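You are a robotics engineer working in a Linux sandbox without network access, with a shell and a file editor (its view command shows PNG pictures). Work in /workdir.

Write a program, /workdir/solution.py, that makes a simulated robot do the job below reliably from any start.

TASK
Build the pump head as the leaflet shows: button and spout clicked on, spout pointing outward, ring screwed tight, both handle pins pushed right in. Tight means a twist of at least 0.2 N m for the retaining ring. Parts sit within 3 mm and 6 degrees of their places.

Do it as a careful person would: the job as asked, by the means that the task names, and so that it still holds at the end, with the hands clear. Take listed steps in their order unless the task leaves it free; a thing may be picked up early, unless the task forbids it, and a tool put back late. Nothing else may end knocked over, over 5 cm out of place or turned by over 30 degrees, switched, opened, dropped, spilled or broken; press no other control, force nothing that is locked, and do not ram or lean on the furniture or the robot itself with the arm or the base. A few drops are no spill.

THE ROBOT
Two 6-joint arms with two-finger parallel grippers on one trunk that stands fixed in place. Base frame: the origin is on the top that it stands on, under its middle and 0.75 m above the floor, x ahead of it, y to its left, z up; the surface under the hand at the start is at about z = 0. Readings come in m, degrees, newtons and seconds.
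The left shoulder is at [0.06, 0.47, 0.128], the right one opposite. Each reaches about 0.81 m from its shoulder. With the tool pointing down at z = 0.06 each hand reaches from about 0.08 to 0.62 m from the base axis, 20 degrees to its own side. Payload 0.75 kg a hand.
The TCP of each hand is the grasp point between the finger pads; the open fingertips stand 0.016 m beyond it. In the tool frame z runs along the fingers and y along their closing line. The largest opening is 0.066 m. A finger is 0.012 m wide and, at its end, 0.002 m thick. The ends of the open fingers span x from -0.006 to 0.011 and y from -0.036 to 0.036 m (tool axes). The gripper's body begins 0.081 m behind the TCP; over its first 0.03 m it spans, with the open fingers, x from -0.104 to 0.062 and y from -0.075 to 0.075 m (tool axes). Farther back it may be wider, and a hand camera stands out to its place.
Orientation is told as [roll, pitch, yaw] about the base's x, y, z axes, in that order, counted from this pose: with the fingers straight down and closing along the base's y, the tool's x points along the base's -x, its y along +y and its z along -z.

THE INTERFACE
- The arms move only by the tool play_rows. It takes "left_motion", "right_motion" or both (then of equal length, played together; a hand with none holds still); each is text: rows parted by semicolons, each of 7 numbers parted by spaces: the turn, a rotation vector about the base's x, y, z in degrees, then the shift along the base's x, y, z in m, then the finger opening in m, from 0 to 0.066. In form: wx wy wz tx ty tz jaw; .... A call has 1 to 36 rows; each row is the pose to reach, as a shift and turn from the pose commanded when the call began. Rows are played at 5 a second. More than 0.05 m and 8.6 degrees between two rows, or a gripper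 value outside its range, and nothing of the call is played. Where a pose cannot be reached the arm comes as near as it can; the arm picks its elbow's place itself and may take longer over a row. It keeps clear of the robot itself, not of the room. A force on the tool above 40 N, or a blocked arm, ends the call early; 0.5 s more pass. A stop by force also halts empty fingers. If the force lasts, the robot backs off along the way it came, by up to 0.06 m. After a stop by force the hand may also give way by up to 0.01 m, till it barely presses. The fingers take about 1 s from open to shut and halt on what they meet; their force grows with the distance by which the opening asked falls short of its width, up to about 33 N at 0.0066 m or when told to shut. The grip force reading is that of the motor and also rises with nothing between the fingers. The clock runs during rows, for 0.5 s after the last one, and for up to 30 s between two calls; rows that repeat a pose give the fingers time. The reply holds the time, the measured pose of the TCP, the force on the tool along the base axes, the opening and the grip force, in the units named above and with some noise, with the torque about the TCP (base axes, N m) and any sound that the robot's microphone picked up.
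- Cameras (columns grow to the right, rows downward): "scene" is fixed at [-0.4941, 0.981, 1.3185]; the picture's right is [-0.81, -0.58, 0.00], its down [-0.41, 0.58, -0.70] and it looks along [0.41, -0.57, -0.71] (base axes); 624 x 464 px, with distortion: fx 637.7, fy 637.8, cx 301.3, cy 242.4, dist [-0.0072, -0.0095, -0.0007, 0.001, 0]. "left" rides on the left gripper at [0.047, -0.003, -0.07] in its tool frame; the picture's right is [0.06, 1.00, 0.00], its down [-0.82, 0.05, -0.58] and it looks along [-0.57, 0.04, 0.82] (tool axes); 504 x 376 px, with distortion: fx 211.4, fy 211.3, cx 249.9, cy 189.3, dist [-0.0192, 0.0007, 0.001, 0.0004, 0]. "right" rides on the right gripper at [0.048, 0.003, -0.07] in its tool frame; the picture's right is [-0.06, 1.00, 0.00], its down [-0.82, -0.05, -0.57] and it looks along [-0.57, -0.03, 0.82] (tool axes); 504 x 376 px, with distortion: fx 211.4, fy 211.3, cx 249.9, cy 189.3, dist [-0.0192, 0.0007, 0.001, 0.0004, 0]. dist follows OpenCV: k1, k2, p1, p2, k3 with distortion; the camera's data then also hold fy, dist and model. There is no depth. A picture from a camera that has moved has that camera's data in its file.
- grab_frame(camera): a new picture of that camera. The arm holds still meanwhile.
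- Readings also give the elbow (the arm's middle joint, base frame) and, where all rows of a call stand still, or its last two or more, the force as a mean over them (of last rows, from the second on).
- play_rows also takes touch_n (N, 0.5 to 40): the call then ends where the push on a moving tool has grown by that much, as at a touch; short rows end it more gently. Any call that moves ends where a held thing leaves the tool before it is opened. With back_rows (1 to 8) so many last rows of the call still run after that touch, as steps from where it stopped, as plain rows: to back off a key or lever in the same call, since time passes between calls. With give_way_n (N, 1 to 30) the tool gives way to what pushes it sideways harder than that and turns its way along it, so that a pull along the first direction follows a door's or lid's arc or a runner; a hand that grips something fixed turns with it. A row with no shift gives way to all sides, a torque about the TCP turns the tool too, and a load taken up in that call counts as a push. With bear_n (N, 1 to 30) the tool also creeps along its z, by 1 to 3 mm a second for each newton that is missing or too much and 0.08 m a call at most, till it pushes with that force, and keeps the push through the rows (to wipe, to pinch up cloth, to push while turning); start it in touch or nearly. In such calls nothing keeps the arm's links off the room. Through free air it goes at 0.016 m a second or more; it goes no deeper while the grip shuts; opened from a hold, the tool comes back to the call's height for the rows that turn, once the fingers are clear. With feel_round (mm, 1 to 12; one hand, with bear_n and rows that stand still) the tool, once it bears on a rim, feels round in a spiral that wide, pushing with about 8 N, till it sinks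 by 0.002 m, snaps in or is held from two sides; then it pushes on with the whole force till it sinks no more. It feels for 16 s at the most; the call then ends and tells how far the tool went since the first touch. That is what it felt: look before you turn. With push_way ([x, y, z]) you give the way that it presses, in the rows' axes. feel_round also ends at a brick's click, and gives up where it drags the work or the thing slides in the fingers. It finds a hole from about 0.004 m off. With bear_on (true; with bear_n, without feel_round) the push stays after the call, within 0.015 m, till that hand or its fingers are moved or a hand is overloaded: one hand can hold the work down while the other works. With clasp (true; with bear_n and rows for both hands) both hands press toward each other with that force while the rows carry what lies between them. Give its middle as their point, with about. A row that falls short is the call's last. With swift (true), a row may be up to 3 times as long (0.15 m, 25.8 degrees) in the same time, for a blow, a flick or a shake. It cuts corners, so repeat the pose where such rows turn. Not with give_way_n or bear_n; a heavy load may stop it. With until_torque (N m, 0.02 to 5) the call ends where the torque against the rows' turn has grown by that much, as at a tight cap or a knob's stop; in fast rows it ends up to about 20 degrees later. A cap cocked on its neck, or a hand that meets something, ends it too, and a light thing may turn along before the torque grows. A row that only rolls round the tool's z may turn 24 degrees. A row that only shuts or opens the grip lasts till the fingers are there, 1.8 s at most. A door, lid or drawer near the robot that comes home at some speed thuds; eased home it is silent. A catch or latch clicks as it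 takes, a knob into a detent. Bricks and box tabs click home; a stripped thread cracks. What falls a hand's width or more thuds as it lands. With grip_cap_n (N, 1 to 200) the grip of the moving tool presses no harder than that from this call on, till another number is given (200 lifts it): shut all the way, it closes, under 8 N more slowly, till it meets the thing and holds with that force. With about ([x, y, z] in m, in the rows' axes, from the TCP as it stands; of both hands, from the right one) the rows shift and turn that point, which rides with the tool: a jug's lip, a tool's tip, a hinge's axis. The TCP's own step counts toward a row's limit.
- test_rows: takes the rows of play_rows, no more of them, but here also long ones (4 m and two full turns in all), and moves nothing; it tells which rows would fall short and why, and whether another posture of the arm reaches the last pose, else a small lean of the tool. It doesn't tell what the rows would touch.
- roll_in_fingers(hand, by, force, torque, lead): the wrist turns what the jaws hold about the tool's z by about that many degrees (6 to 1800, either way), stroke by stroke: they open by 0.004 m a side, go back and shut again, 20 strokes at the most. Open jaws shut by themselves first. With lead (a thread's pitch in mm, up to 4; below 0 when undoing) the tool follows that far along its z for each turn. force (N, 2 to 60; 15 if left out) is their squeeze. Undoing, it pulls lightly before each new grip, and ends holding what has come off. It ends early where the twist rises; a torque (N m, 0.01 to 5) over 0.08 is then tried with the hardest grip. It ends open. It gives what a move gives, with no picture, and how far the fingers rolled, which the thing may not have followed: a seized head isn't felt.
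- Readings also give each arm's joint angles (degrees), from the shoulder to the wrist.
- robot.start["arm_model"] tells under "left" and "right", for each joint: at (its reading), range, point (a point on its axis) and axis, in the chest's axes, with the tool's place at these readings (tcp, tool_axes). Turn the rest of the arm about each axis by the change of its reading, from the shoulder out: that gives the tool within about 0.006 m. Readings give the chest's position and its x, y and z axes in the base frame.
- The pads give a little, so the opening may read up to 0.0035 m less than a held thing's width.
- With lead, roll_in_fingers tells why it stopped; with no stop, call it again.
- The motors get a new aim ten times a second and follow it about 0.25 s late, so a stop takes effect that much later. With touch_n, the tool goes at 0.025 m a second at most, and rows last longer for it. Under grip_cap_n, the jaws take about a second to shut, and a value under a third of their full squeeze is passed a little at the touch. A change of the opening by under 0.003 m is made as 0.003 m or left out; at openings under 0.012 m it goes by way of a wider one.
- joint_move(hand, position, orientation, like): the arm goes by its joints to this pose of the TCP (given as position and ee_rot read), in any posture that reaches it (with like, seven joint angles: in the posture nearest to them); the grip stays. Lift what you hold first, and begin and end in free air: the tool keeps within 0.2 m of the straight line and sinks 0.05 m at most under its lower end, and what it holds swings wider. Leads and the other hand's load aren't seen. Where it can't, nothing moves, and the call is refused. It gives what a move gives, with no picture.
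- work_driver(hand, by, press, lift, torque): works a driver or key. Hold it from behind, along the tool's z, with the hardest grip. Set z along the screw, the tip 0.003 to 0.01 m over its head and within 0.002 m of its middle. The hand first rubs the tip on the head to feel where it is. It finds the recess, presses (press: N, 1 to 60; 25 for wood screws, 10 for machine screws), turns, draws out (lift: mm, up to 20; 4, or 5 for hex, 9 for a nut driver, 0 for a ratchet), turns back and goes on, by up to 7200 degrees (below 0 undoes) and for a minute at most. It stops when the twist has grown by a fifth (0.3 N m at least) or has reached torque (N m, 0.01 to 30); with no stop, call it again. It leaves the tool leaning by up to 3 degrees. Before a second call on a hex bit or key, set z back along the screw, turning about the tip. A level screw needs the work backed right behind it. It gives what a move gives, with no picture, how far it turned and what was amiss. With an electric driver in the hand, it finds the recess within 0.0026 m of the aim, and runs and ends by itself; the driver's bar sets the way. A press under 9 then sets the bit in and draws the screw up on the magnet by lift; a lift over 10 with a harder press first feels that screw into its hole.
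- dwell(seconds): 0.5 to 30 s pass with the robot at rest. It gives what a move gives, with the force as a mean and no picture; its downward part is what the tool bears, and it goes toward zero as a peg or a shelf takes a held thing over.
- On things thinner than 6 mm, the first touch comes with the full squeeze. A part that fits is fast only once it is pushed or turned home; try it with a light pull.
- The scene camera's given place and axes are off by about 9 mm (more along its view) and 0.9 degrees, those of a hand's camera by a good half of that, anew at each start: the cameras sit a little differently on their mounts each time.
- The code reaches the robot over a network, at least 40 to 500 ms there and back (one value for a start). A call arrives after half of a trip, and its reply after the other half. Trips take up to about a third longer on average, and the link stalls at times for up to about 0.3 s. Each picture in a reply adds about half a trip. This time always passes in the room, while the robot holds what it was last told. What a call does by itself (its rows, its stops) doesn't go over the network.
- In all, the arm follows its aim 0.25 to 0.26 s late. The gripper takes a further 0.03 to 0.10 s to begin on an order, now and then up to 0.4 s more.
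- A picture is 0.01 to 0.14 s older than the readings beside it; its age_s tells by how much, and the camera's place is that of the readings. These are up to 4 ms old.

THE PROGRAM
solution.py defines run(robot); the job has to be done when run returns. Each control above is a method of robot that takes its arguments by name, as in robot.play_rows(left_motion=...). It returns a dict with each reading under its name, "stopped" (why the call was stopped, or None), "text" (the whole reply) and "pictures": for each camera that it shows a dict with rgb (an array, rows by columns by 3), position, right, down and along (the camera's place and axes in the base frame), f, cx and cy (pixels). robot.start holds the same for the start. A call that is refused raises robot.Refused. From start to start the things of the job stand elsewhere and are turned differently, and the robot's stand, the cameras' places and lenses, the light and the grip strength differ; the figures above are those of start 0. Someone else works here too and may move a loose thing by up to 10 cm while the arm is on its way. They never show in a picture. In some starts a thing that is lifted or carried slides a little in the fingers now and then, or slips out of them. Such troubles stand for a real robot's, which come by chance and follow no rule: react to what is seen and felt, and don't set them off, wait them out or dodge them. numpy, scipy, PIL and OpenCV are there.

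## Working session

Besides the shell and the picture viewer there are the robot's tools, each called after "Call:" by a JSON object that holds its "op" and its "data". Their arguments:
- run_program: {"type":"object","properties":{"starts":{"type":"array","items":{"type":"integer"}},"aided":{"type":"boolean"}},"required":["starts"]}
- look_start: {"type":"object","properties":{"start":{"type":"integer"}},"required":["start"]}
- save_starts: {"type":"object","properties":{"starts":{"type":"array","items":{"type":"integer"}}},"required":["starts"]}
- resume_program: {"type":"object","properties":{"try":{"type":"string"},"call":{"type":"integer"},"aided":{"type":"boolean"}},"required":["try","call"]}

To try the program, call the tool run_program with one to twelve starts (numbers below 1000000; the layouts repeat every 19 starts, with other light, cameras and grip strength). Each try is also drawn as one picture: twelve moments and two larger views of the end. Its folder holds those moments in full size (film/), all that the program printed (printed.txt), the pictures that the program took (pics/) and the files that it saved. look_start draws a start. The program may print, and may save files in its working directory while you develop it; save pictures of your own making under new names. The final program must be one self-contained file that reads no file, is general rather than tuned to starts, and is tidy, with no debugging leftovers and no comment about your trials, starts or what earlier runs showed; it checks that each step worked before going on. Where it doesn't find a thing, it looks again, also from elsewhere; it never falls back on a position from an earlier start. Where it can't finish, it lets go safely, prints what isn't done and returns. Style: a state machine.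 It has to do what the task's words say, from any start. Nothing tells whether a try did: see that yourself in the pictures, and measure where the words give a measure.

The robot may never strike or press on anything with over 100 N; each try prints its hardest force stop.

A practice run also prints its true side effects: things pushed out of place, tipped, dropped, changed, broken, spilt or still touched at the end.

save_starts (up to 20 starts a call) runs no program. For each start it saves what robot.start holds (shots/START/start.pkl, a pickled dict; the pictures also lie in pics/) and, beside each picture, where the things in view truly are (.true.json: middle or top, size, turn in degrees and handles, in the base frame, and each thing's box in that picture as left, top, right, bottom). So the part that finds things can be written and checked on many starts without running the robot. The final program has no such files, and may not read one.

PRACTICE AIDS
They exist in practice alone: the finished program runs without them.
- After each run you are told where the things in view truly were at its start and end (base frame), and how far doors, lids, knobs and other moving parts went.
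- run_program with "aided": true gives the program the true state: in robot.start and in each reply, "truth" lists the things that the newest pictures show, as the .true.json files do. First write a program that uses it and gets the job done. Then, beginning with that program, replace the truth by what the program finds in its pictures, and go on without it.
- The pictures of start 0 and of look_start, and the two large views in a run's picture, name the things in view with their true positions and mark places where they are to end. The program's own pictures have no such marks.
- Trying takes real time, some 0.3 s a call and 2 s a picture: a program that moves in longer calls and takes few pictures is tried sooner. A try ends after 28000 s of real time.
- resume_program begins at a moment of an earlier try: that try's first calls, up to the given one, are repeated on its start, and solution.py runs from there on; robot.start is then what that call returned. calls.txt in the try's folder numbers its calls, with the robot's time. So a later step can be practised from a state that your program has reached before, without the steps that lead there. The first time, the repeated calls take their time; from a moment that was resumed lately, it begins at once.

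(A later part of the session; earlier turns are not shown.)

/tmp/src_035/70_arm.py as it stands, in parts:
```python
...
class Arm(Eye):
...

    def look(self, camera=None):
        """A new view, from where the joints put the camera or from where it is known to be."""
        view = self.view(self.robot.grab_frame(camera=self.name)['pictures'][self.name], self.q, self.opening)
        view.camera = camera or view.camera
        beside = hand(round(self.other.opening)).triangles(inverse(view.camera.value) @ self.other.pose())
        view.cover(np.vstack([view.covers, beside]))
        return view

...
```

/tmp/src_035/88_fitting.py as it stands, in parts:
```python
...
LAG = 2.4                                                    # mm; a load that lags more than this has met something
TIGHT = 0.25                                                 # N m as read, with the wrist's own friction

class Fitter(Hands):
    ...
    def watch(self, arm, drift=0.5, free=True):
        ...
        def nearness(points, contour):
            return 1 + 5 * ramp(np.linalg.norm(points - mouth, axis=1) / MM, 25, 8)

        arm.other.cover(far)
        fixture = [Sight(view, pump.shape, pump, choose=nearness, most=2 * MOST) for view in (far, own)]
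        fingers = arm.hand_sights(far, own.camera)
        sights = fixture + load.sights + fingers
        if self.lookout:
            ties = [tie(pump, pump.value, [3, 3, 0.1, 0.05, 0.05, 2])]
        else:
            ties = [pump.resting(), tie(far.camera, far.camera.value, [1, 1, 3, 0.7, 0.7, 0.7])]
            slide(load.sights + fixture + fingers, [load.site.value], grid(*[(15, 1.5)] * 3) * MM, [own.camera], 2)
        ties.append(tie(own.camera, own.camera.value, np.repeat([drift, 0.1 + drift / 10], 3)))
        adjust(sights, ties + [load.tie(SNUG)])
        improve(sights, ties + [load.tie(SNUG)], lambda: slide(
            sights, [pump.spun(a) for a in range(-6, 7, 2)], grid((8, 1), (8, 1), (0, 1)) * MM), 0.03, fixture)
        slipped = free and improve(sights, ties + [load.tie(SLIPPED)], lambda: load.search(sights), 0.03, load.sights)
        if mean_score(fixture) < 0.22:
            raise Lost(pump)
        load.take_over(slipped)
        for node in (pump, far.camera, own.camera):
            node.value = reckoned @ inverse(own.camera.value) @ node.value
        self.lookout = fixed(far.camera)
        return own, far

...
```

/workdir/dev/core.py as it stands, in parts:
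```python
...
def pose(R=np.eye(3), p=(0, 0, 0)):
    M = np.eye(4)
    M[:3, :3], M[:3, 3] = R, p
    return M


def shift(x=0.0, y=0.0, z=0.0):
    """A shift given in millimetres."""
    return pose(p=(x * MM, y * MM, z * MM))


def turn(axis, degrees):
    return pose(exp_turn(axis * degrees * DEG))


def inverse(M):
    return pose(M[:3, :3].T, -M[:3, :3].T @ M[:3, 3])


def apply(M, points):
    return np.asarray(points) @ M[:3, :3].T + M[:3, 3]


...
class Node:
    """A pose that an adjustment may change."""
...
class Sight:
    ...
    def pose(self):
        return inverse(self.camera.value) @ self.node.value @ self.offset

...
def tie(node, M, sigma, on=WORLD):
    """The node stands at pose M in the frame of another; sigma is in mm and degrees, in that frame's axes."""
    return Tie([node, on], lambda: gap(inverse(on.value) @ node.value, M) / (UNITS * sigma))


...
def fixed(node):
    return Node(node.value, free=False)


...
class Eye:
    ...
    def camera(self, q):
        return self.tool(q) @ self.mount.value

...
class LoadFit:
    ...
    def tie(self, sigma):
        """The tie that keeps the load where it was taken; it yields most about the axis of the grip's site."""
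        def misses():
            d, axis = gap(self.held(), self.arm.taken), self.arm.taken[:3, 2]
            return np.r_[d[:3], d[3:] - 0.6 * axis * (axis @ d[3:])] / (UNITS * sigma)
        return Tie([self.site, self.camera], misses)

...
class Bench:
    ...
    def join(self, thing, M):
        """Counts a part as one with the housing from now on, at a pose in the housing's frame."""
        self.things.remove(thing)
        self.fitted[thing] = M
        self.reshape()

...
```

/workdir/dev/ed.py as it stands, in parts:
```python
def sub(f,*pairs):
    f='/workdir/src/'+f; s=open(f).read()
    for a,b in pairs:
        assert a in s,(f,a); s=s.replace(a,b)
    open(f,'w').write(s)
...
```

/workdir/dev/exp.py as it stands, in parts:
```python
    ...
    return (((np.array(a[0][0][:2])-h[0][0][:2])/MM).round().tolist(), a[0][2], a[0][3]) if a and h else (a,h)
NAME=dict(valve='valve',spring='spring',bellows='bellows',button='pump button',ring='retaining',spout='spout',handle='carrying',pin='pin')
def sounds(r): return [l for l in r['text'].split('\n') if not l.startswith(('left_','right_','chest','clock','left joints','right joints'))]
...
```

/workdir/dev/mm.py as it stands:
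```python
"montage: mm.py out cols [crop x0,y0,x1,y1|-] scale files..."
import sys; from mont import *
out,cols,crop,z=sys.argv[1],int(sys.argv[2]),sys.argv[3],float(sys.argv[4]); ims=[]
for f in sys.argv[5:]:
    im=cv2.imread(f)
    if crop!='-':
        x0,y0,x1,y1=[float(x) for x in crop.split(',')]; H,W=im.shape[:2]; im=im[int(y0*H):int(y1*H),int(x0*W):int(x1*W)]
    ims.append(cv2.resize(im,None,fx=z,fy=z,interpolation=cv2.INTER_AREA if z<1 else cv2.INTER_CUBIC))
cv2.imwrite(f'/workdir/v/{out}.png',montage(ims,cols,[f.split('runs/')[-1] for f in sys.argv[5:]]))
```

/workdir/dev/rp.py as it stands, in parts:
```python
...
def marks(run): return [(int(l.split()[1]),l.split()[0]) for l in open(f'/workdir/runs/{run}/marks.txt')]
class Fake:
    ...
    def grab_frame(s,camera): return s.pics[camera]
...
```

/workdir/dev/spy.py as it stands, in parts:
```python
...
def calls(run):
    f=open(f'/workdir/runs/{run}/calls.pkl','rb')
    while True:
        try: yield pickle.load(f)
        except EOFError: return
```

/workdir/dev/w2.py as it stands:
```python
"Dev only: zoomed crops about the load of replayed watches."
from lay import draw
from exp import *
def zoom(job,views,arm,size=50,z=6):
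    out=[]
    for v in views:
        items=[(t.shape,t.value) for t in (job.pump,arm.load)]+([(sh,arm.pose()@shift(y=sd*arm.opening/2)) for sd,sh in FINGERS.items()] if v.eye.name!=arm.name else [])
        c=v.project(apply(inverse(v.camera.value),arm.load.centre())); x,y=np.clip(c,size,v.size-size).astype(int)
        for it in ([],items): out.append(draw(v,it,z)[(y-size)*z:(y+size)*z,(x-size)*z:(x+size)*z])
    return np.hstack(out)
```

```bash
cd /workdir/dev; export OMP_NUM_THREADS=1 OPENBLAS_NUM_THREADS=1; cat rp.py ed.py; time (Q=1 N=7 python3 w1.py 035_start{5,9,11,12,13,14,15,16,17,18} pin)
```

```text
"Dev only: offline replay of recorded pictures against a checkpointed job."
from exp import *
import functools
@functools.lru_cache(2)
def allcalls(run): return {n:(name,k,r) for n,name,k,r in calls(run)}
def marks(run): return [(int(l.split()[1]),l.split()[0]) for l in open(f'/workdir/runs/{run}/marks.txt')]
class Fake:
    class Refused(Exception): pass
    def __init__(s): s.pics={}; s.truth=None; s.n=0
    def grab_frame(s,camera): return s.pics[camera]
def state(run,tag):
    "job, and an iterator that plays the state's calls and yields at each picture"
    fake=Fake(); job=restore(fake,run,tag); C=allcalls(run); n0=fake.n
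    n1=min([n for n,_ in marks(run) if n>n0]+[max(C)])
    def play():
        for n in range(n0+1,n1+1):
            name,k,r=C[n]; fake.n=n
            if r.get('truth'): fake.truth=r['truth']
            if name=='grab_frame': fake.pics[k['camera']]=r; yield n,next(a for a in job.arms if a.name==k['camera'])
            elif 'left_position' in r:
                for a in job.arms: a.read(r)
    return job,play()
def tags(run,what): return [t for n,t in marks(run) if t.split('_',1)[1] in what]
def sub(f,*pairs):
    f='/workdir/src/'+f; s=open(f).read()
    for a,b in pairs:
        assert a in s,(f,a); s=s.replace(a,b)
    open(f,'w').write(s)
def cut(f,a,b,new):
    "replaces from a up to (not including) b"
    f='/workdir/src/'+f; s=open(f).read(); i=s.index(a); j=s.index(b,i) if b else len(s); open(f,'w').write(s[:i]+new+s[j:])
198 med [0.92 0.62 0.61 1.49 0.59] p80 [2.04 1.34 1.44 4.79 1.12] p95 [9.87 4.04 2.19 7.59 1.7 ]
real	0m51.610s
user	1m38.527s
sys	0m2.499s
```

```bash
cd /workdir/dev; export OMP_NUM_THREADS=1 OPENBLAS_NUM_THREADS=1; PYTHONPATH=. python3 - <<'E'
from ed import *
sub('70_arm.py',('''    def look(self, camera=None):
        """A new view, from where the joints put the camera or from where it is known to be."""
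        view = self.view(self.robot.grab_frame(camera=self.name)['pictures'][self.name], self.q, self.opening)
        view.camera = camera or view.camera
''','''    def look(self, correction=None):
        """A new view, from where the joints put the camera; a correction of that place may be known."""
        view = self.view(self.robot.grab_frame(camera=self.name)['pictures'][self.name], self.q, self.opening)
        if correction:
            view.camera.value = correction.value @ view.camera.value
'''))
sub('88_fitting.py',('''            ties = [tie(pump, pump.value, [3, 3, 0.1, 0.05, 0.05, 2])]
''','''            ties = [tie(pump, pump.value, [3, 3, 0.1, 0.05, 0.05, 2]), tie(far.camera, far.camera.value, CREEP)]
'''),('self.lookout = fixed(far.camera)','self.lookout = Node(far.camera.value @ inverse(arm.other.camera(far.q)))'),
('''TIGHT = 0.25 ''','''CREEP = [0.2, 0.2, 0.2, 0.05, 0.05, 0.05]                    # how far a resting camera may stray from its readings
TIGHT = 0.25 '''))
E
cd ..; python3 build.py; cd dev;  time (Q=1 N=7 python3 w1.py 035_start{5,9,11,12,13,14,15,16,17,18} pin)
```

```text
198 med [0.72 0.53 0.53 1.27 0.54] p80 [1.88 1.   1.03 3.72 1.02] p95 [9.74 3.42 2.15 7.07 2.11]
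real	0m56.807s
user	1m46.751s
sys	0m1.819s
```

```bash
cd /workdir/dev; export OMP_NUM_THREADS=1 OPENBLAS_NUM_THREADS=1; N=5 python3 w1.py 035_start{5,9,11,12,13,14,15,16,17,18} pin | cut -c1-140 | sed 's/pin     //; s/  */ /g'
```

```text
_start5 565 out 35.5 err [ 1.1 -0.1 0.1] tilt 89.4/93 yaw 0.2 sc [45 44 54 55 67 85] gain [0 0] held [-0.1 1. -1.2 -0.4]
_start5 568 out 31.6 err [ 0.1 0.5 -0.2] tilt 92.4/94 yaw 0.3 sc [44 41 58 41 71 84] gain [0 6] held [-0.8 1.2 -3.6 -0.1]
_start5 576 out 27.4 err [-0. 0.1 -0.4] tilt 89.6/91 yaw 0.4 sc [43 36 59 44 83 0] gain [0 0] held [-0.7 0.8 -3.7 0.4]
_start5 579 out 22.0 err [ 0.7 0.4 -0.4] tilt 89.3/91 yaw 0.1 sc [42 34 55 49 80 0] gain [0 0] held [-0.7 1. -3.6 0.4]
_start5 582 out 14.4 err [ 2.1 0.6 -0.1] tilt 89.5/91 yaw -0.3 sc [43 30 54 49 83 0] gain [0 0] held [-0.5 1. -3.6 0.2]
_start5 632 out 36.3 err [-0.7 -0.1 0.9] tilt 92.0/91 yaw 0.2 sc [38 49 46 51 70 74] gain [0 9] held [ 0.2 0.4 -2.3 1. ]
_start5 635 out 33.0 err [-0.2 -0.3 1. ] tilt 87.6/89 yaw 0.6 sc [36 46 54 38 63 69] gain [0 4] held [-0.1 -0.3 -0.5 0.1]
_start5 640 out 27.6 err [-0.2 -0.3 0.1] tilt 89.3/90 yaw 0.7 sc [36 44 55 34 72 73] gain [0 0] held [-0.2 -0.3 -0.5 0.1]
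_start5 643 out 21.8 err [0.1 0.6 0.6] tilt 89.3/90 yaw 0.7 sc [34 36 48 40 75 62] gain [0 0] held [-0.1 -0.4 -0.5 0.4]
_start5 646 out 14.7 err [-1.2 1.1 -0.2] tilt 85.8/90 yaw 0.5 sc [36 35 54 53 77 0] gain [0 4] held [ 0.3 -0.9 2.9 0.8]
_start9 557 out 35.6 err [1.2 0.1 1.2] tilt 89.3/90 yaw 0.6 sc [40 58 46 51 83 64] gain [0 0] held [ 0.2 0.2 -0.2 -0.1]
_start9 560 out 33.8 err [-0.1 1. 0.6] tilt 89.8/91 yaw 0.2 sc [33 48 61 42 76 62] gain [0 0] held [ 0.1 0. -0.2 -0.1]
_start9 571 out 26.7 err [-0. 0.1 0.1] tilt 90.0/91 yaw 0.6 sc [36 48 65 37 76 76] gain [0 0] held [-0.2 0.5 -0.1 -0.2]
_start9 581 out 27.5 err [-0.7 0.9 0.7] tilt 89.6/90 yaw 0.2 sc [36 52 63 36 77 76] gain [0 0] held [ 0.1 0.1 -0.2 -0.3]
_start9 588 out 27.7 err [-0.5 1.1 1.1] tilt 89.7/91 yaw -0.0 sc [36 47 60 33 78 74] gain [0 0] held [ 0.1 -0. -0.2 -0.2]
_start9 645 out 34.3 err [-1.8 0.3 0.4] tilt 89.4/89 yaw 0.7 sc [32 56 51 61 64 56] gain [0 0] held [ 1.4 -0.2 -4.2 0.8]
_start9 648 out 32.9 err [-0.4 0.4 0.5] tilt 88.7/90 yaw 0.4 sc [30 53 62 42 0 79] gain [0 3] held [ 1.8 -1.3 -2.8 0.4]
_start9 658 out 26.4 err [-1.4 0.2 0.7] tilt 89.3/91 yaw 0.2 sc [29 54 61 34 0 81] gain [0 0] held [ 1.9 -1.6 -2.9 0.1]
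_start9 668 out 27.6 err [-0.6 0.3 0.3] tilt 89.3/91 yaw 0.3 sc [29 54 64 43 0 80] gain [0 0] held [ 1.8 -1.5 -2.9 0.1]
_start9 671 out 22.6 err [-0.7 -0.5 0.1] tilt 87.2/91 yaw 0.2 sc [27 43 63 30 0 80] gain [0 5] held [ 1.5 -1.1 -0.5 0.2]
start11 681 out 32.9 err [ 0.4 -1.1 -0.8] tilt 91.6/95 yaw 0.6 sc [44 47 49 49 79 71] gain [0 4] held [ 0. -0.8 -2. 0.1]
start11 684 out 32.7 err [-0.6 -0.2 -0.5] tilt 90.0/93 yaw -0.1 sc [45 46 60 23 74 71] gain [0 0] held [-0.2 -1.2 -2.1 0.1]
start11 690 out 27.1 err [-1.1 -0.2 -0.2] tilt 91.3/93 yaw -0.1 sc [45 43 62 26 69 73] gain [0 3] held [-0.2 -1. -3.4 0.2]
start11 693 out 21.5 err [-0.9 -0.9 -1.2] tilt 86.3/93 yaw -0.1 sc [45 43 67 33 74 70] gain [0 6] held [-0.2 -1.2 1.4 -0.2]
start11 696 out 14.3 err [-1.3 0. -1.1] tilt 86.3/93 yaw -0.2 sc [46 41 66 29 75 73] gain [0 0] held [-0.2 -1.2 1.5 -0. ]
start11 753 out 35.3 err [-0.4 1.2 -3.1] tilt 74.9/90 yaw 0.4 sc [49 42 46 40 71 73] gain [0 4] held [-0.2 -0.1 14. -0.7]
start11 756 out 32.7 err [-0.3 0.2 0.3] tilt 103.9/105 yaw 0.6 sc [47 48 62 34 68 71] gain [ 0 16] held [-0.3 -0.2 0. 0.2]
start11 760 out 28.2 err [-0.1 0.6 0.3] tilt 89.9/91 yaw 0.2 sc [49 49 57 36 61 63] gain [0 0] held [-0. -0.4 -0.1 0.3]
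start11 770 out 26.9 err [-0.1 0.5 -0. ] tilt 89.4/90 yaw 0.3 sc [48 48 58 33 65 67] gain [0 0] held [-0.1 -0.3 -0.1 0.3]
start11 773 out 21.7 err [-0.9 0.4 0.1] tilt 89.2/90 yaw 0.4 sc [46 40 55 40 73 77] gain [0 0] held [ 0. -0.3 -0. 0.2]
start12 497 out 35.0 err [ 1. -0.1 0.6] tilt 93.1/95 yaw 1.2 sc [54 53 58 56 86 74] gain [0 7] held [ 0.9 -1. -3.3 0.1]
start12 500 out 32.9 err [1. 0.5 0.4] tilt 89.9/92 yaw 0.8 sc [50 53 69 42 64 77] gain [0 0] held [ 1. -1.5 -3.5 -0.4]
start12 505 out 26.4 err [0.8 0.3 0.6] tilt 90.4/92 yaw 0.8 sc [51 52 63 40 0 77] gain [0 0] held [ 0.9 -1.6 -3.5 -0.1]
start12 508 out 26.9 err [0.5 0.4 0.1] tilt 90.4/92 yaw 0.8 sc [52 52 63 36 0 76] gain [0 0] held [ 0.9 -1.5 -3.5 0. ]
start12 511 out 21.0 err [ 0.1 0.3 -0.1] tilt 89.7/92 yaw 0.5 sc [52 49 64 43 0 74] gain [0 0] held [ 0.8 -1.2 -3.3 0.3]
start12 569 out 33.4 err [-2. 0.3 0.6] tilt 91.1/91 yaw 1.1 sc [52 51 53 62 75 79] gain [0 3] held [ 0.3 1.5 -1.5 1.6]
start12 572 out 30.5 err [-1.1 1. 0.1] tilt 90.2/92 yaw 0.6 sc [52 54 61 56 63 65] gain [0 3] held [-0.1 1.7 0.2 0.6]
start12 580 out 27.0 err [-1.1 0.5 0.8] tilt 91.2/92 yaw 0.7 sc [49 53 61 55 69 81] gain [0 0] held [-0.2 1.7 0.1 0.7]
start12 590 out 26.8 err [-0.9 0.7 0.3] tilt 88.2/89 yaw 0.7 sc [51 58 61 59 74 80] gain [0 0] held [0. 1.3 0.1 0.6]
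start12 596 out 28.5 err [-1.1 1.1 0.5] tilt 87.9/89 yaw 0.8 sc [51 56 61 60 75 76] gain [0 0] held [-0.1 1.5 0.1 0.8]
start13 749 out 35.0 err [-2.2 0.5 0.6] tilt 94.1/94 yaw 0.7 sc [34 39 48 46 74 58] gain [0 9] held [ 0.9 -1.9 -4.1 -1.2]
start13 752 out 33.0 err [-2.1 -0.7 0.6] tilt 90.1/90 yaw 0.8 sc [29 37 49 55 47 57] gain [0 0] held [ 0.7 -2.3 -4.1 -1.6]
start13 756 out 28.0 err [-1.8 -0.7 1. ] tilt 90.3/90 yaw 0.6 sc [30 32 53 54 70 55] gain [0 0] held [ 0.6 -2.3 -4.1 -1.4]
start13 759 out 22.8 err [-2.2 -0.8 0.8] tilt 90.1/90 yaw 0.6 sc [26 31 50 47 37 57] gain [0 0] held [ 1. -2.6 -4.2 -1.7]
start13 762 out 16.5 err [-0.9 -0.7 0.9] tilt 89.8/90 yaw 0.2 sc [29 36 57 50 0 49] gain [0 0] held [ 0.9 -2.4 -4.2 -1.8]
start13 811 out 37.2 err [-3.6 1. 0.4] tilt 94.0/93 yaw -1.7 sc [30 41 50 44 67 77] gain [ 0 14] held [ 1.4 -2.1 -3.4 -1.2]
start13 814 out 31.0 err [-2.3 0.8 2.2] tilt 93.6/93 yaw -1.8 sc [25 43 53 48 66 66] gain [0 4] held [ 1.8 -3.7 -3.3 -1.1]
start13 818 out 25.5 err [-2.7 1.4 1.6] tilt 93.4/93 yaw -2.2 sc [23 39 45 43 64 0] gain [0 0] held [ 1.9 -4. -3.5 -1. ]
start13 822 out 25.7 err [-2.6 0.3 1.8] tilt 90.7/90 yaw -2.4 sc [22 39 41 37 66 0] gain [0 0] held [ 1.9 -3.9 -3.3 -0.8]
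start13 832 out 27.1 err [-3.1 0.9 2.1] tilt 90.2/90 yaw -2.5 sc [24 39 42 48 62 0] gain [0 0] held [ 1.8 -3.8 -3.3 -0.9]
start13 942 out 34.5 err [-0.1 1.4 0.3] tilt 99.5/100 yaw 0.7 sc [38 52 45 47 56 78] gain [ 0 13] held [ 1. 0.7 -10. -1.6]
start13 945 out 32.0 err [-1.2 0.7 0.4] tilt 89.9/91 yaw 1.0 sc [38 41 50 25 58 78] gain [0 0] held [ 0.9 0.3 -9.9 -1. ]
start13 952 out 26.0 err [-1.5 1.6 -0.5] tilt 90.3/91 yaw 1.2 sc [37 39 47 22 61 74] gain [0 0] held [ 0.9 0.3 -9.9 -1.1]
start13 955 out 21.1 err [-1.7 1.6 -0.3] tilt 90.0/91 yaw 1.3 sc [34 25 46 17 61 77] gain [0 0] held [ 0.9 0.2 -9.9 -1.4]
start13 958 out 14.3 err [-1.9 0.5 -1.5] tilt 84.0/91 yaw 1.6 sc [38 29 56 27 60 76] gain [0 8] held [ 0.9 0.1 -3.8 -0.6]
start14 496 out 33.3 err [ 0.2 -1.2 0.4] tilt 90.1/91 yaw 0.6 sc [58 63 55 36 64 73] gain [0 0] held [ 0.1 -0.8 -0.2 0.6]
start14 499 out 33.1 err [-0.9 0.9 0.7] tilt 90.0/91 yaw -0.1 sc [54 50 66 48 90 67] gain [ 0 12] held [ 1. -2.4 -0.5 0.1]
start14 508 out 27.2 err [-0.7 0.7 0.7] tilt 89.9/91 yaw -0.2 sc [53 45 65 41 86 75] gain [0 0] held [ 1.1 -2.5 -0.5 0.2]
start14 511 out 20.7 err [-0.4 1.4 0.9] tilt 90.0/91 yaw -0.0 sc [55 47 65 43 0 63] gain [0 0] held [ 1. -2.3 -0.5 0.2]
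start14 514 out 13.2 err [0.1 0.1 0.2] tilt 90.1/91 yaw 0.2 sc [55 35 64 33 0 67] gain [0 0] held [ 1. -2.3 -0.5 0.1]
start14 566 out 34.4 err [-0.5 0.5 0.6] tilt 89.2/88 yaw 0.5 sc [58 55 46 53 65 46] gain [0 0] held [-0.6 0.3 -0. 0.1]
start14 569 out 31.4 err [-0.7 0.5 -0.9] tilt 89.4/89 yaw 0.6 sc [57 52 61 57 66 81] gain [0 4] held [-0.4 -0.5 0.5 -0.2]
start14 580 out 26.5 err [0.8 0.4 0.2] tilt 90.0/90 yaw 0.7 sc [57 49 65 54 71 0] gain [0 0] held [-0.2 -0.7 0.6 0.1]
start14 588 out 26.3 err [-0.2 -0.3 0.2] tilt 88.4/89 yaw 0.7 sc [55 49 64 58 74 0] gain [0 4] held [ 0.2 -1.6 1.6 0.4]
start14 591 out 28.5 err [-0.9 -0.3 0.5] tilt 89.2/90 yaw 0.7 sc [56 52 65 57 78 77] gain [0 0] held [ 0.2 -1.7 1.6 0.3]
start14 784 out 37.9 err [-0.6 0.2 0.9] tilt 90.2/90 yaw 0.4 sc [56 58 55 55 66 83] gain [0 8] held [ 0.3 -1.3 0.8 1.3]
start14 787 out 32.0 err [-0.2 -0.7 -0.1] tilt 89.7/90 yaw 0.7 sc [54 45 61 51 75 78] gain [0 0] held [ 0. -1.3 0.9 0.6]
start14 792 out 27.2 err [-0.1 -0.2 0.4] tilt 89.7/90 yaw 0.7 sc [53 41 58 58 79 0] gain [0 0] held [ 0.2 -1.4 1. 0.7]
start14 795 out 22.7 err [ 0.4 0.7 -0.7] tilt 89.9/90 yaw 0.0 sc [54 41 59 54 79 0] gain [0 0] held [ 0.1 -1.2 0.9 0.4]
start14 799 out 27.4 err [ 0.6 0.8 -0.2] tilt 89.5/89 yaw -0.2 sc [54 39 61 55 75 73] gain [0 0] held [ 0.2 -1.5 0.8 0.8]
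start14 871 out 35.5 err [ 0.7 -0.2 0.2] tilt 89.9/91 yaw -0.4 sc [58 52 53 57 69 65] gain [0 0] held [ 0.1 -1.1 1.6 0.9]
start14 874 out 33.5 err [-0.5 -0.7 -0.3] tilt 89.8/91 yaw 0.2 sc [54 49 62 56 74 80] gain [0 0] held [-0. -1.4 1.6 0.2]
start14 878 out 27.3 err [-0.3 -0.4 0.7] tilt 90.0/91 yaw 0.3 sc [53 45 64 48 78 0] gain [0 0] held [ 0. -1.4 1.5 0.3]
start14 881 out 20.9 err [-1. -0.2 0.5] tilt 89.9/91 yaw 0.6 sc [52 45 58 61 76 0] gain [0 0] held [ 0.1 -1.4 1.6 0.4]
start14 884 out 13.4 err [0.4 0.1 0.5] tilt 90.1/91 yaw -0.0 sc [50 44 61 52 82 0] gain [0 0] held [ 0.2 -1.4 1.5 0.5]
start15 511 out 34.7 err [-0.4 -1.1 -0.4] tilt 89.8/95 yaw 0.9 sc [52 29 36 47 84 79] gain [0 0] held [0.3 0.1 0.3 0.1]
start15 514 out 32.0 err [-0.9 -0.8 -0.4] tilt 89.9/95 yaw 0.4 sc [52 29 52 40 74 80] gain [0 0] held [ 0.1 0.1 0.2 -0.1]
start15 519 out 26.6 err [-1.8 -0.5 -0.1] tilt 93.5/95 yaw -0.2 sc [51 28 50 42 75 81] gain [0 4] held [ 0.2 0.1 -3. -0.2]
start15 524 out 26.9 err [-2. -0.8 0.5] tilt 97.7/99 yaw -0.1 sc [51 34 54 45 74 79] gain [0 0] held [ 0.1 0.1 -3. -0. ]
start15 527 out 27.3 err [-0.9 0.3 0.5] tilt 89.9/92 yaw 0.2 sc [53 29 52 43 76 81] gain [0 0] held [ 0.3 -0.2 -3.1 0.1]
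start15 590 out 34.6 err [-3.7 0.1 0.2] tilt 89.3/92 yaw 1.7 sc [56 38 36 48 83 64] gain [0 0] held [ 0. -0.2 -0.1 0.3]
start15 593 out 31.6 err [-2. 0.8 0.6] tilt 90.2/92 yaw 1.8 sc [55 39 46 51 58 75] gain [0 0] held [-0.4 -0.4 -0.2 0.2]
start15 597 out 26.1 err [-2.8 1. 0.6] tilt 89.8/92 yaw 1.7 sc [55 38 47 53 66 68] gain [0 0] held [-0.4 -0.6 -0.1 -0.2]
start15 600 out 20.0 err [-1.9 0.7 0.1] tilt 89.9/92 yaw 1.6 sc [55 34 45 56 74 0] gain [0 0] held [-0.4 -0. -0.1 0.1]
start15 603 out 14.3 err [-1.6 -0.2 -0.4] tilt 89.8/92 yaw 0.9 sc [54 32 44 56 75 0] gain [0 0] held [-0.2 -0.1 -0.1 -0.1]
start16 488 out 32.0 err [ 0.2 -1.4 -0. ] tilt 90.2/92 yaw 0.3 sc [47 54 47 41 87 66] gain [0 0] held [-0.5 0.3 0.2 0.7]
start16 491 out 33.4 err [-0.4 -0.4 0.6] tilt 91.4/92 yaw -0.1 sc [47 45 52 52 74 65] gain [0 3] held [ 0.1 -0.5 -1.7 0.2]
start16 495 out 27.0 err [-0.3 -0.1 0.7] tilt 91.6/92 yaw -0.2 sc [45 42 53 44 74 67] gain [0 0] held [ 0.2 -0.4 -1.5 0.3]
start16 498 out 21.6 err [-0.4 0.4 0.2] tilt 91.6/92 yaw -0.1 sc [44 39 48 47 70 68] gain [0 0] held [ 0.1 -0.5 -1.8 0.3]
start16 501 out 14.9 err [-0.6 0.3 0.5] tilt 91.7/92 yaw -0.2 sc [43 37 50 54 61 69] gain [0 0] held [ 0.2 -0.5 -1.7 0.2]
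start16 556 out 37.1 err [-0.2 -1.1 1.2] tilt 92.6/90 yaw 0.8 sc [48 45 50 61 68 76] gain [0 8] held [ 1.9 -0.7 -3.3 1. ]
start16 559 out 32.2 err [-0.3 -0.3 0. ] tilt 86.6/88 yaw 0.5 sc [48 53 63 56 59 59] gain [ 0 12] held [ 1.6 -1.3 0.1 0.2]
start16 564 out 27.0 err [ 0.4 -0.1 1. ] tilt 89.9/91 yaw 0.5 sc [49 50 61 43 73 57] gain [0 0] held [ 1.8 -1.8 -0.1 0.5]
start16 568 out 27.8 err [-0.5 -0.4 0.7] tilt 88.9/90 yaw 0.5 sc [48 47 61 44 72 70] gain [0 0] held [ 1.7 -1.7 -0.2 0.5]
start16 571 out 22.3 err [ 0.6 -1.2 0.5] tilt 88.8/90 yaw 0.3 sc [44 37 57 45 70 50] gain [0 0] held [ 1.8 -1.6 0. 0.2]
start17 537 out 24.7 err [-11.4 -8.7 12.6] tilt 90.2/94 yaw -1.0 sc [46 17 48 28 81 24] gain [0 0] held [-0.2 0.1 0.6 0.6]
start17 541 out 37.0 err [-9.1 -3.5 16. ] tilt 92.9/94 yaw -0.8 sc [48 9 44 45 46 20] gain [0 9] held [ 2.6 -3.2 -2.6 1. ]
start17 546 out 27.2 err [-9.1 -2.8 16.5] tilt 90.4/91 yaw -1.1 sc [46 8 35 37 33 22] gain [0 0] held [ 2.5 -3.3 -2.6 1.1]
start17 549 out 21.8 err [-9.2 -3.8 16.5] tilt 89.9/91 yaw -1.1 sc [42 8 43 49 35 20] gain [0 4] held [ 1.4 -3.1 -2.3 1.6]
start17 556 out 25.2 err [-8.7 -3.4 16.5] tilt 90.1/91 yaw -1.0 sc [44 9 39 45 47 22] gain [0 0] held [ 1.6 -3.4 -2.3 1.5]
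start17 616 out 36.9 err [-1.4 -0.7 0.2] tilt 91.5/92 yaw -0.4 sc [43 41 60 46 78 65] gain [ 0 13] held [ 0.4 0.1 -4. 0.2]
start17 619 out 32.9 err [-1.2 -1.1 0.2] tilt 89.9/90 yaw -0.8 sc [43 50 60 40 73 72] gain [0 0] held [ 0.3 -0.1 -3.9 -0.1]
start17 625 out 27.0 err [-1.4 -0.9 0.5] tilt 90.8/91 yaw -0.9 sc [43 47 54 34 69 76] gain [0 0] held [ 0.2 0. -4. -0.4]
start17 628 out 24.0 err [-0.8 -0.3 0.4] tilt 90.0/90 yaw -1.0 sc [44 41 47 38 70 73] gain [0 0] held [ 0.2 -0. -4. -0.1]
start17 637 out 27.7 err [-1.2 0.7 0.4] tilt 90.7/91 yaw -0.9 sc [43 41 56 43 73 72] gain [0 0] held [ 0.3 -0.1 -4. 0.3]
start17 725 out 34.3 err [-2. 0.3 1.1] tilt 92.3/91 yaw 1.1 sc [43 44 50 52 66 77] gain [0 5] held [ 1. 1.6 -3.2 1.6]
start17 728 out 32.3 err [0.3 0.2 0.5] tilt 86.1/89 yaw 0.4 sc [43 51 56 46 49 58] gain [4 5] held [0.7 1.1 0.6 1.2]
start17 734 out 26.6 err [ 0.4 -0.1 0.4] tilt 89.0/91 yaw 0.4 sc [43 50 57 46 64 73] gain [0 0] held [0.7 1. 0.6 0.7]
start17 737 out 21.5 err [ 0.3 -0.8 -0.2] tilt 89.4/92 yaw 0.6 sc [41 44 57 52 69 72] gain [0 0] held [0.7 1.4 0.7 1.1]
start17 740 out 13.3 err [ 0.9 -0.3 0. ] tilt 89.5/92 yaw 0.7 sc [41 48 59 57 63 0] gain [0 0] held [0.7 1.6 0.7 1.2]
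start17 854 out 33.8 err [ 0.2 -0.8 0.3] tilt 90.0/92 yaw 0.0 sc [35 46 46 49 62 81] gain [0 0] held [0.2 1.1 0. 0.6]
start17 857 out 34.0 err [0.5 0.4 0.3] tilt 89.9/92 yaw 0.3 sc [35 31 57 42 60 83] gain [0 0] held [ 0.4 0.4 -0. -0. ]
start17 863 out 27.4 err [ 0. -0.2 0.3] tilt 90.2/92 yaw 0.1 sc [35 33 53 45 59 83] gain [0 0] held [ 0.3 0.6 0.1 -0. ]
start17 873 out 25.2 err [-0.1 -0.5 0.7] tilt 90.2/92 yaw -0.1 sc [36 28 55 46 60 83] gain [0 0] held [ 0.3 0.7 0.1 -0.1]
start17 880 out 28.0 err [-0.7 0.3 0.7] tilt 90.4/92 yaw -0.2 sc [34 32 56 43 61 83] gain [0 0] held [ 0.3 0.6 0.1 -0.3]
start17 971 out 32.0 err [ 0. -0. 0.5] tilt 89.9/92 yaw 0.3 sc [35 46 48 52 66 81] gain [0 0] held [0.2 1.2 0.1 0.2]
start17 974 out 31.3 err [0.7 0.4 0.7] tilt 90.5/92 yaw 0.5 sc [35 36 58 54 59 83] gain [0 0] held [ 0.4 0.4 -0.1 -0.4]
start17 978 out 27.5 err [0.6 0.7 0.4] tilt 89.7/92 yaw 0.4 sc [35 40 45 49 58 82] gain [0 0] held [ 0.4 0.6 0.1 -0.2]
start17 981 out 24.5 err [0.7 0.8 0.5] tilt 89.6/92 yaw 0.3 sc [34 39 45 52 51 82] gain [16 0] held [0.3 0.7 0.2 0. ]
start17 987 out 27.3 err [0.4 1.7 1.1] tilt 89.7/92 yaw 0.2 sc [34 40 48 45 59 81] gain [0 0] held [ 0.5 0.5 0.2 -0.6]
start17 1092 out 33.9 err [10.5 -0.3 -0.1] tilt 89.9/91 yaw 1.8 sc [41 39 66 45 77 74] gain [0 0] held [-0. 0.1 0.1 1.6]
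start17 1095 out 32.8 err [10.6 0.5 -0.1] tilt 91.2/91 yaw 1.7 sc [40 39 66 49 46 73] gain [0 6] held [ 0. -0.5 -1.3 1.8]
start17 1101 out 27.2 err [10.2 0.1 -1. ] tilt 88.1/89 yaw 1.6 sc [39 42 63 47 60 66] gain [0 3] held [-0.4 0.3 -0. 2.9]
start17 1104 out 26.8 err [ 9.7 -0.7 -0.8] tilt 88.2/89 yaw 1.5 sc [39 39 64 53 71 64] gain [0 0] held [-0.6 0.6 -0.1 2.9]
start17 1114 out 27.4 err [10.1 -1. -0.8] tilt 89.6/90 yaw 1.5 sc [40 41 64 48 70 63] gain [0 0] held [-0.6 0.4 -0.1 2.7]
start17 1269 out 30.3 err [ 1.2 -8.1 -2.1] tilt 102.4/119 yaw -1.4 sc [33 40 27 24 58 68] gain [0 4] held [ 4.9 0.3 -13.1 0. ]
start17 1272 out 32.3 err [ 0. -7.6 -0.2] tilt 90.2/108 yaw -0.4 sc [33 19 25 10 67 70] gain [0 0] held [ 5. 0.8 -13. 0.4]
start17 1276 out 27.2 err [-0.3 -6.4 -0.2] tilt 89.8/108 yaw -0.1 sc [33 23 27 14 68 68] gain [0 0] held [ 4.9 0.5 -13.1 0.1]
start17 1280 out 27.6 err [ 0.4 -6.9 -0.3] tilt 89.9/108 yaw -0.4 sc [35 23 25 21 69 68] gain [0 0] held [ 4.9 0.6 -13.1 0. ]
start17 1283 out 21.0 err [-0.6 -7.3 -0.3] tilt 89.7/108 yaw -0.1 sc [34 25 24 25 66 64] gain [0 0] held [ 4.9 0.8 -13.1 0.3]
start17 1366 out 16.9 err [-0.2 -0.3 0.1] tilt 104.2/117 yaw -0.6 sc [34 38 32 27 76 73] gain [0 9] held [ -2.5 1.6 -16.4 0.5]
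start17 1369 out 32.9 err [-1.1 -0.8 0.5] tilt 101.1/104 yaw -0.7 sc [35 23 62 31 65 65] gain [0 9] held [ -2.5 2.6 -26.6 0.5]
start17 1374 out 26.5 err [-0.9 -0.8 0.9] tilt 90.9/94 yaw -0.7 sc [38 20 49 30 69 61] gain [0 0] held [ -2.6 2.9 -26.6 1. ]
start17 1377 out 21.1 err [ 0.4 -0.4 1.2] tilt 90.3/93 yaw -1.3 sc [39 23 56 43 79 53] gain [0 0] held [ -2.5 2.8 -26.6 1. ]
start17 1380 out 18.2 err [-0.3 0.6 0.9] tilt 90.1/93 yaw -0.2 sc [35 24 56 33 75 53] gain [14 0] held [ -2.5 2.7 -26.6 0.9]
start17 1455 out 33.9 err [-10.9 -3.4 1.1] tilt 94.6/95 yaw 10.4 sc [26 22 66 49 85 70] gain [0 5] held [ -3.4 3.3 -30.9 -0.3
start17 1458 out 33.1 err [-11.1 -0.5 1.5] tilt 90.2/90 yaw 10.6 sc [26 26 56 50 0 82] gain [0 0] held [ -2.9 3.9 -30.8 -0.2
start17 1462 out 26.3 err [-10.3 -0.8 2.2] tilt 90.4/90 yaw 10.7 sc [27 28 50 53 0 81] gain [0 0] held [ -3. 4.1 -30.8 -0.3
start17 1465 out 24.9 err [-4.8 -0.9 1.9] tilt 90.3/90 yaw 7.2 sc [25 31 50 50 0 77] gain [12 0] held [ -3. 3.9 -30.8 -0.3]
start17 1468 out 26.8 err [-3.2 0.3 1.6] tilt 90.4/90 yaw 6.1 sc [26 27 56 45 0 78] gain [0 0] held [ -3. 4. -30.8 -0.3]
start18 518 out 33.8 err [-0.7 -0.4 0.7] tilt 95.6/95 yaw -0.1 sc [44 54 46 55 77 73] gain [0 7] held [ 0.1 1.2 -5.2 1.3]
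start18 521 out 32.5 err [-0.3 -0.9 -0. ] tilt 88.0/89 yaw -0.1 sc [42 60 68 45 69 72] gain [0 3] held [-0.4 1.4 -3.3 0.6]
start18 529 out 27.0 err [-0.3 -0.9 -0.2] tilt 89.8/91 yaw -0.1 sc [42 57 69 47 79 72] gain [0 0] held [-0.4 1.3 -3.4 0.5]
start18 532 out 21.4 err [-0.3 -1.2 -0.2] tilt 89.7/91 yaw 0.1 sc [40 54 66 53 75 0] gain [0 0] held [-0.4 1.5 -3.2 0.6]
start18 535 out 15.2 err [-0.2 -0.3 -1.1] tilt 85.9/91 yaw 0.3 sc [40 42 68 61 69 0] gain [0 6] held [-0.4 1.3 0.7 0.2]
start18 583 out 35.4 err [-1.9 0.6 0.7] tilt 89.3/90 yaw 0.8 sc [55 46 55 44 78 71] gain [0 0] held [0.7 0.8 0.1 0.4]
start18 586 out 32.6 err [-2.5 0.3 0.6] tilt 89.9/90 yaw 1.1 sc [56 52 64 48 65 61] gain [0 0] held [ 0.3 1.1 0.2 -0.1]
start18 590 out 27.7 err [-1.6 0.3 0.3] tilt 90.0/91 yaw 0.7 sc [55 51 66 58 63 68] gain [0 0] held [ 0.4 1.1 0.2 -0.3]
start18 597 out 27.7 err [0.1 0.6 0.8] tilt 89.5/90 yaw 0.5 sc [54 58 67 46 64 66] gain [0 0] held [ 0.3 1.2 0.2 -0.2]
start18 600 out 19.6 err [-1. 1.1 0.9] tilt 90.1/90 yaw 0.7 sc [54 59 64 53 76 59] gain [0 0] held [0.5 1. 0.1 0.2]
150 med [0.73 0.55 0.51 1.11 0.56] p80 [1.95 1.03 0.94 2.27 1.03] p95 [9.92 3.45 2.16 6.89 2.03]
```

```bash
cd /workdir/dev; export OMP_NUM_THREADS=1 OPENBLAS_NUM_THREADS=1; cat > ho.py <<'E'
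"true offset of the handle in the housing (x at both holes) and of the pins, at each state from the handle on"
from exp import *
for run in sys.argv[1:]:
    M={int(l.split()[1]):l.split()[0].split('_')[1] for l in open(f'/workdir/runs/{run}/marks.txt')}; T={}; out=[]; last=None
    for n,name,k,r in calls(run):
        new=r.get('truth') or []
        h=[t for t in new if 'housing' in t['name']]; hd=[t for t in new if 'carrying' in t['name']]
        if h and hd:
            h,hd=h[0],hd[0]; H=pose(p=h['centre'][:2]+[0])@turn(EZ,h['yaw']-90)@shift(-0.4); p=apply(inverse(H),hd['centre'])/MM; a=(hd['yaw']-h['yaw']+180)%360-180
            pins=sorted((round(q[1]) for q in (apply(inverse(H),t['centre'])/MM for t in new if 'pin' in t['name']) if abs(q[0])<12 and abs(q[2]-35)<5))
            if abs(p[2]-35)<5 and abs(p[1])<9: last='%.1f/%d%s'%(p[0]+33.25,a,pins or '')
        if n in M and last and M[n] not in('fetch','arrange'): out.append('%d%s %s'%(n,M[n][:2],last))
    print(run[4:],' | '.join(out).replace(', ',','))
E
python3 ho.py 035_start{5,9,11,12,13,14,15,16,17,18}
```

```text
start5 533ch 0.3/0 | 553in 0.3/0 | 587ch -0.7/-1[-58] | 620in -0.8/0[-59] | 651ch 0.0/-1[-59,56] | 672pi -0.3/-1[-60,56] | 703re -1.4/0[-57,50] | 705pi -1.4/0[-57,50] | 741fi -0.3/0[-48,48]
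start9 511ch 0.5/0 | 513re 0.5/0 | 547in 0.5/0 | 599ch 0.5/0[58] | 633in 0.5/0[56] | 679ch 0.5/0[-59,57] | 704pi 0.7/0[-58,58] | 738re 0.7/0[-50,54] | 740pi 0.7/0[-50,54] | 776fi 0.7/0[-48,48]
start11 653ch 0.4/0 | 671in 0.4/0 | 701ch 0.9/0[56] | 741in 0.0/-1[56] | 781ch -0.3/0[-57,57] | 802pi -0.4/0[-57,57] | 832fi -0.4/0[-47,49]
start12 469ch 0.0/0 | 486in 0.0/0 | 519ch 0.0/0[55] | 557in 0.9/0[54] | 607ch 0.0/1[-58,56] | 632pi -0.4/0[-58,56] | 667re -0.4/0[-51,49] | 669pi -0.4/0[-51,49] | 707fi -0.4/0[-47,48]
start13 720ch 1.4/0 | 738in 1.4/0 | 764ch 0.5/0[-64] | 800in 0.9/0[-64] | 843ch 0.0/0[-65,56] | 868pi -0.3/0[-65,55] | 902re -0.3/0[-66,47] | 904se -0.3/0[-66,47] | 933in -0.3/0[47] | 963ch -0.4/0[-55,49] | 965pi -0.4/0[-55,49] | 1001re 0.6/0[-49,48] | 1003pi 0.6/0[-49,48] | 1037re -0.5/0[-50,48] | 1039pi -0.5/0[-50,48] | 1073fi -0.5/0[-48,47]
start14 466ch 0.5/0 | 485in 0.5/0 | 519ch 0.5/1[54] | 555in -0.3/0[54] | 767re -0.3/0[56] | 771in 0.1/0[-106,56] | 855re 0.1/0[-71,57] | 859in 0.1/0[-90,57] | 889ch 0.1/0[-56,57] | 912pi 0.6/1[-57,57] | 947re 0.6/1[-50,49] | 949pi 0.6/1[-50,49] | 986fi -0.3/0[-47,49]
start15 484ch 0.9/0 | 501in 0.9/0 | 542ch 0.5/0[56] | 579in 1.4/0[56] | 608ch 0.0/0[-56,57] | 632pi -0.4/0[-56,58] | 667fi -0.4/0[-49,48]
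start16 457ch 0.9/0 | 477in 0.9/0 | 506ch 0.0/0[57] | 545in 0.0/0[57] | 579ch -0.3/1[-57,58] | 603pi -0.3/0[-57,58] | 638re -0.3/0[-51,49] | 640pi -0.3/0[-51,49] | 676fi 0.7/0[-48,48]
start17 508ch 0.9/0 | 526in 0.9/0 | 599re 0.4/0 | 603in 0.4/0 | 674ch -3.2/2[60] | 713in -2.7/2[59] | 745ch -4.4/1[-59,59] | 768pi -4.3/0[-59,59] | 802re -6.2/5[-58,59] | 804se -6.2/5[-58,59] | 817re -6.2/5[-58,59] | 844in -6.2/5[-58] | 955re -7.3/3[-59,71] | 959in -7.3/3[-59,94] | 1005ch -8.4/2[-59] | 1007re -8.4/2[-59] | 1009se -8.4/2[-59] | 1078in -7.9/2[-59] | 1157ch -7.9/2[-60,58] | 1179pi -8.3/2[-59,59] | 1216re -9.3/2[-59,59] | 1218se -9.3/2[-59,59] | 1229re -9.3/2[-59,59] | 1258in -8.3/2[-60,59] | 1350re -8.3/2[-60,59] | 1354in -8.3/2[-60,59] | 1416re -10.4/10[-65] | 1441in -11.6/9 | 1512fi -12.4/10[-71]
start18 470ch -0.2/0 | 507in 0.5/0 | 540ch 0.0/0[56] | 572in -0.5/0[56] | 608ch 0.0/1[-56,57] | 629pi 0.6/0[-57,57] | 659fi 0.6/0[-48,48]
```

```bash
cd /workdir/dev; export OMP_NUM_THREADS=1 OPENBLAS_NUM_THREADS=1; Q=1 PIC="537 616" N=1 python3 w1.py 035_start17 pin; cd ..; python3 dev/mm.py a 1 - 0.7 v/w537.png v/w616.png; sed -n '/== 510/,/== 603/p' runs/035_start17/log.txt | cut -c1-170 | head -12
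```

```text
9 med [1.43 0.67 0.49 1.99 0.97] p80 [10.67  5.28  1.53  7.38  1.59] p95 [11.2   8.45  8.4  15.09  6.97]
== 510 t None arrange ['pin']
== 510 t None fetch ['pin']
    fit pin sc [0.6] paint 0.98 at [321. 294.  11.] yaw 0 true (316 296 16 y93 t91) (316 221 16 y93 t91)
    fit pin sc [0.59 0.63] paint 0.98 at [321. 291.  16.] yaw 0 true (316 296 16 y93 t91) (316 221 16 y93 t91)
    take left pin w 11.4 z [-0.    0.12 -0.99] held [-0.3 -0.   0.8  0.   0.6  0.6]
== 526 t None fetch ['pin']
== 526 t None insert ['pin']
    fit housing sc [0.45] paint 0.92 at [261.  19.  38.] yaw 58 true (249 9 27 y149 t0)
    fit housing sc [0.45] paint 0.92 at [261.  19.  38.] yaw 58 true (249 9 27 y149 t0)
    watch 537 [44.3 56.8 24.7  0.5  0.4 -0. ] sc [0.46 0.18 0.48 0.28 0.82 0.25] true (180 51 94 y-112 t94) (316 221 16 y93 t91) | (249 9 27 y149 t0)
    watch 541 [ 0.4  5.  36.9  3.1 -0.4 -0.2] sc [0.48 0.1  0.45 0.45 0.45 0.2 ] true (179 63 23 y-112 t94) (316 221 16 y93 t91) | (249 9 27 y149 t0)
    watch 546 [ 0.1  0.2 27.1  0.5 -0.  -0.2] sc [0.44 0.08 0.36 0.38 0.34 0.21] true (187 56 19 y-118 t91) (316 221 16 y93 t91) | (249 9 27 y149 t0)
```

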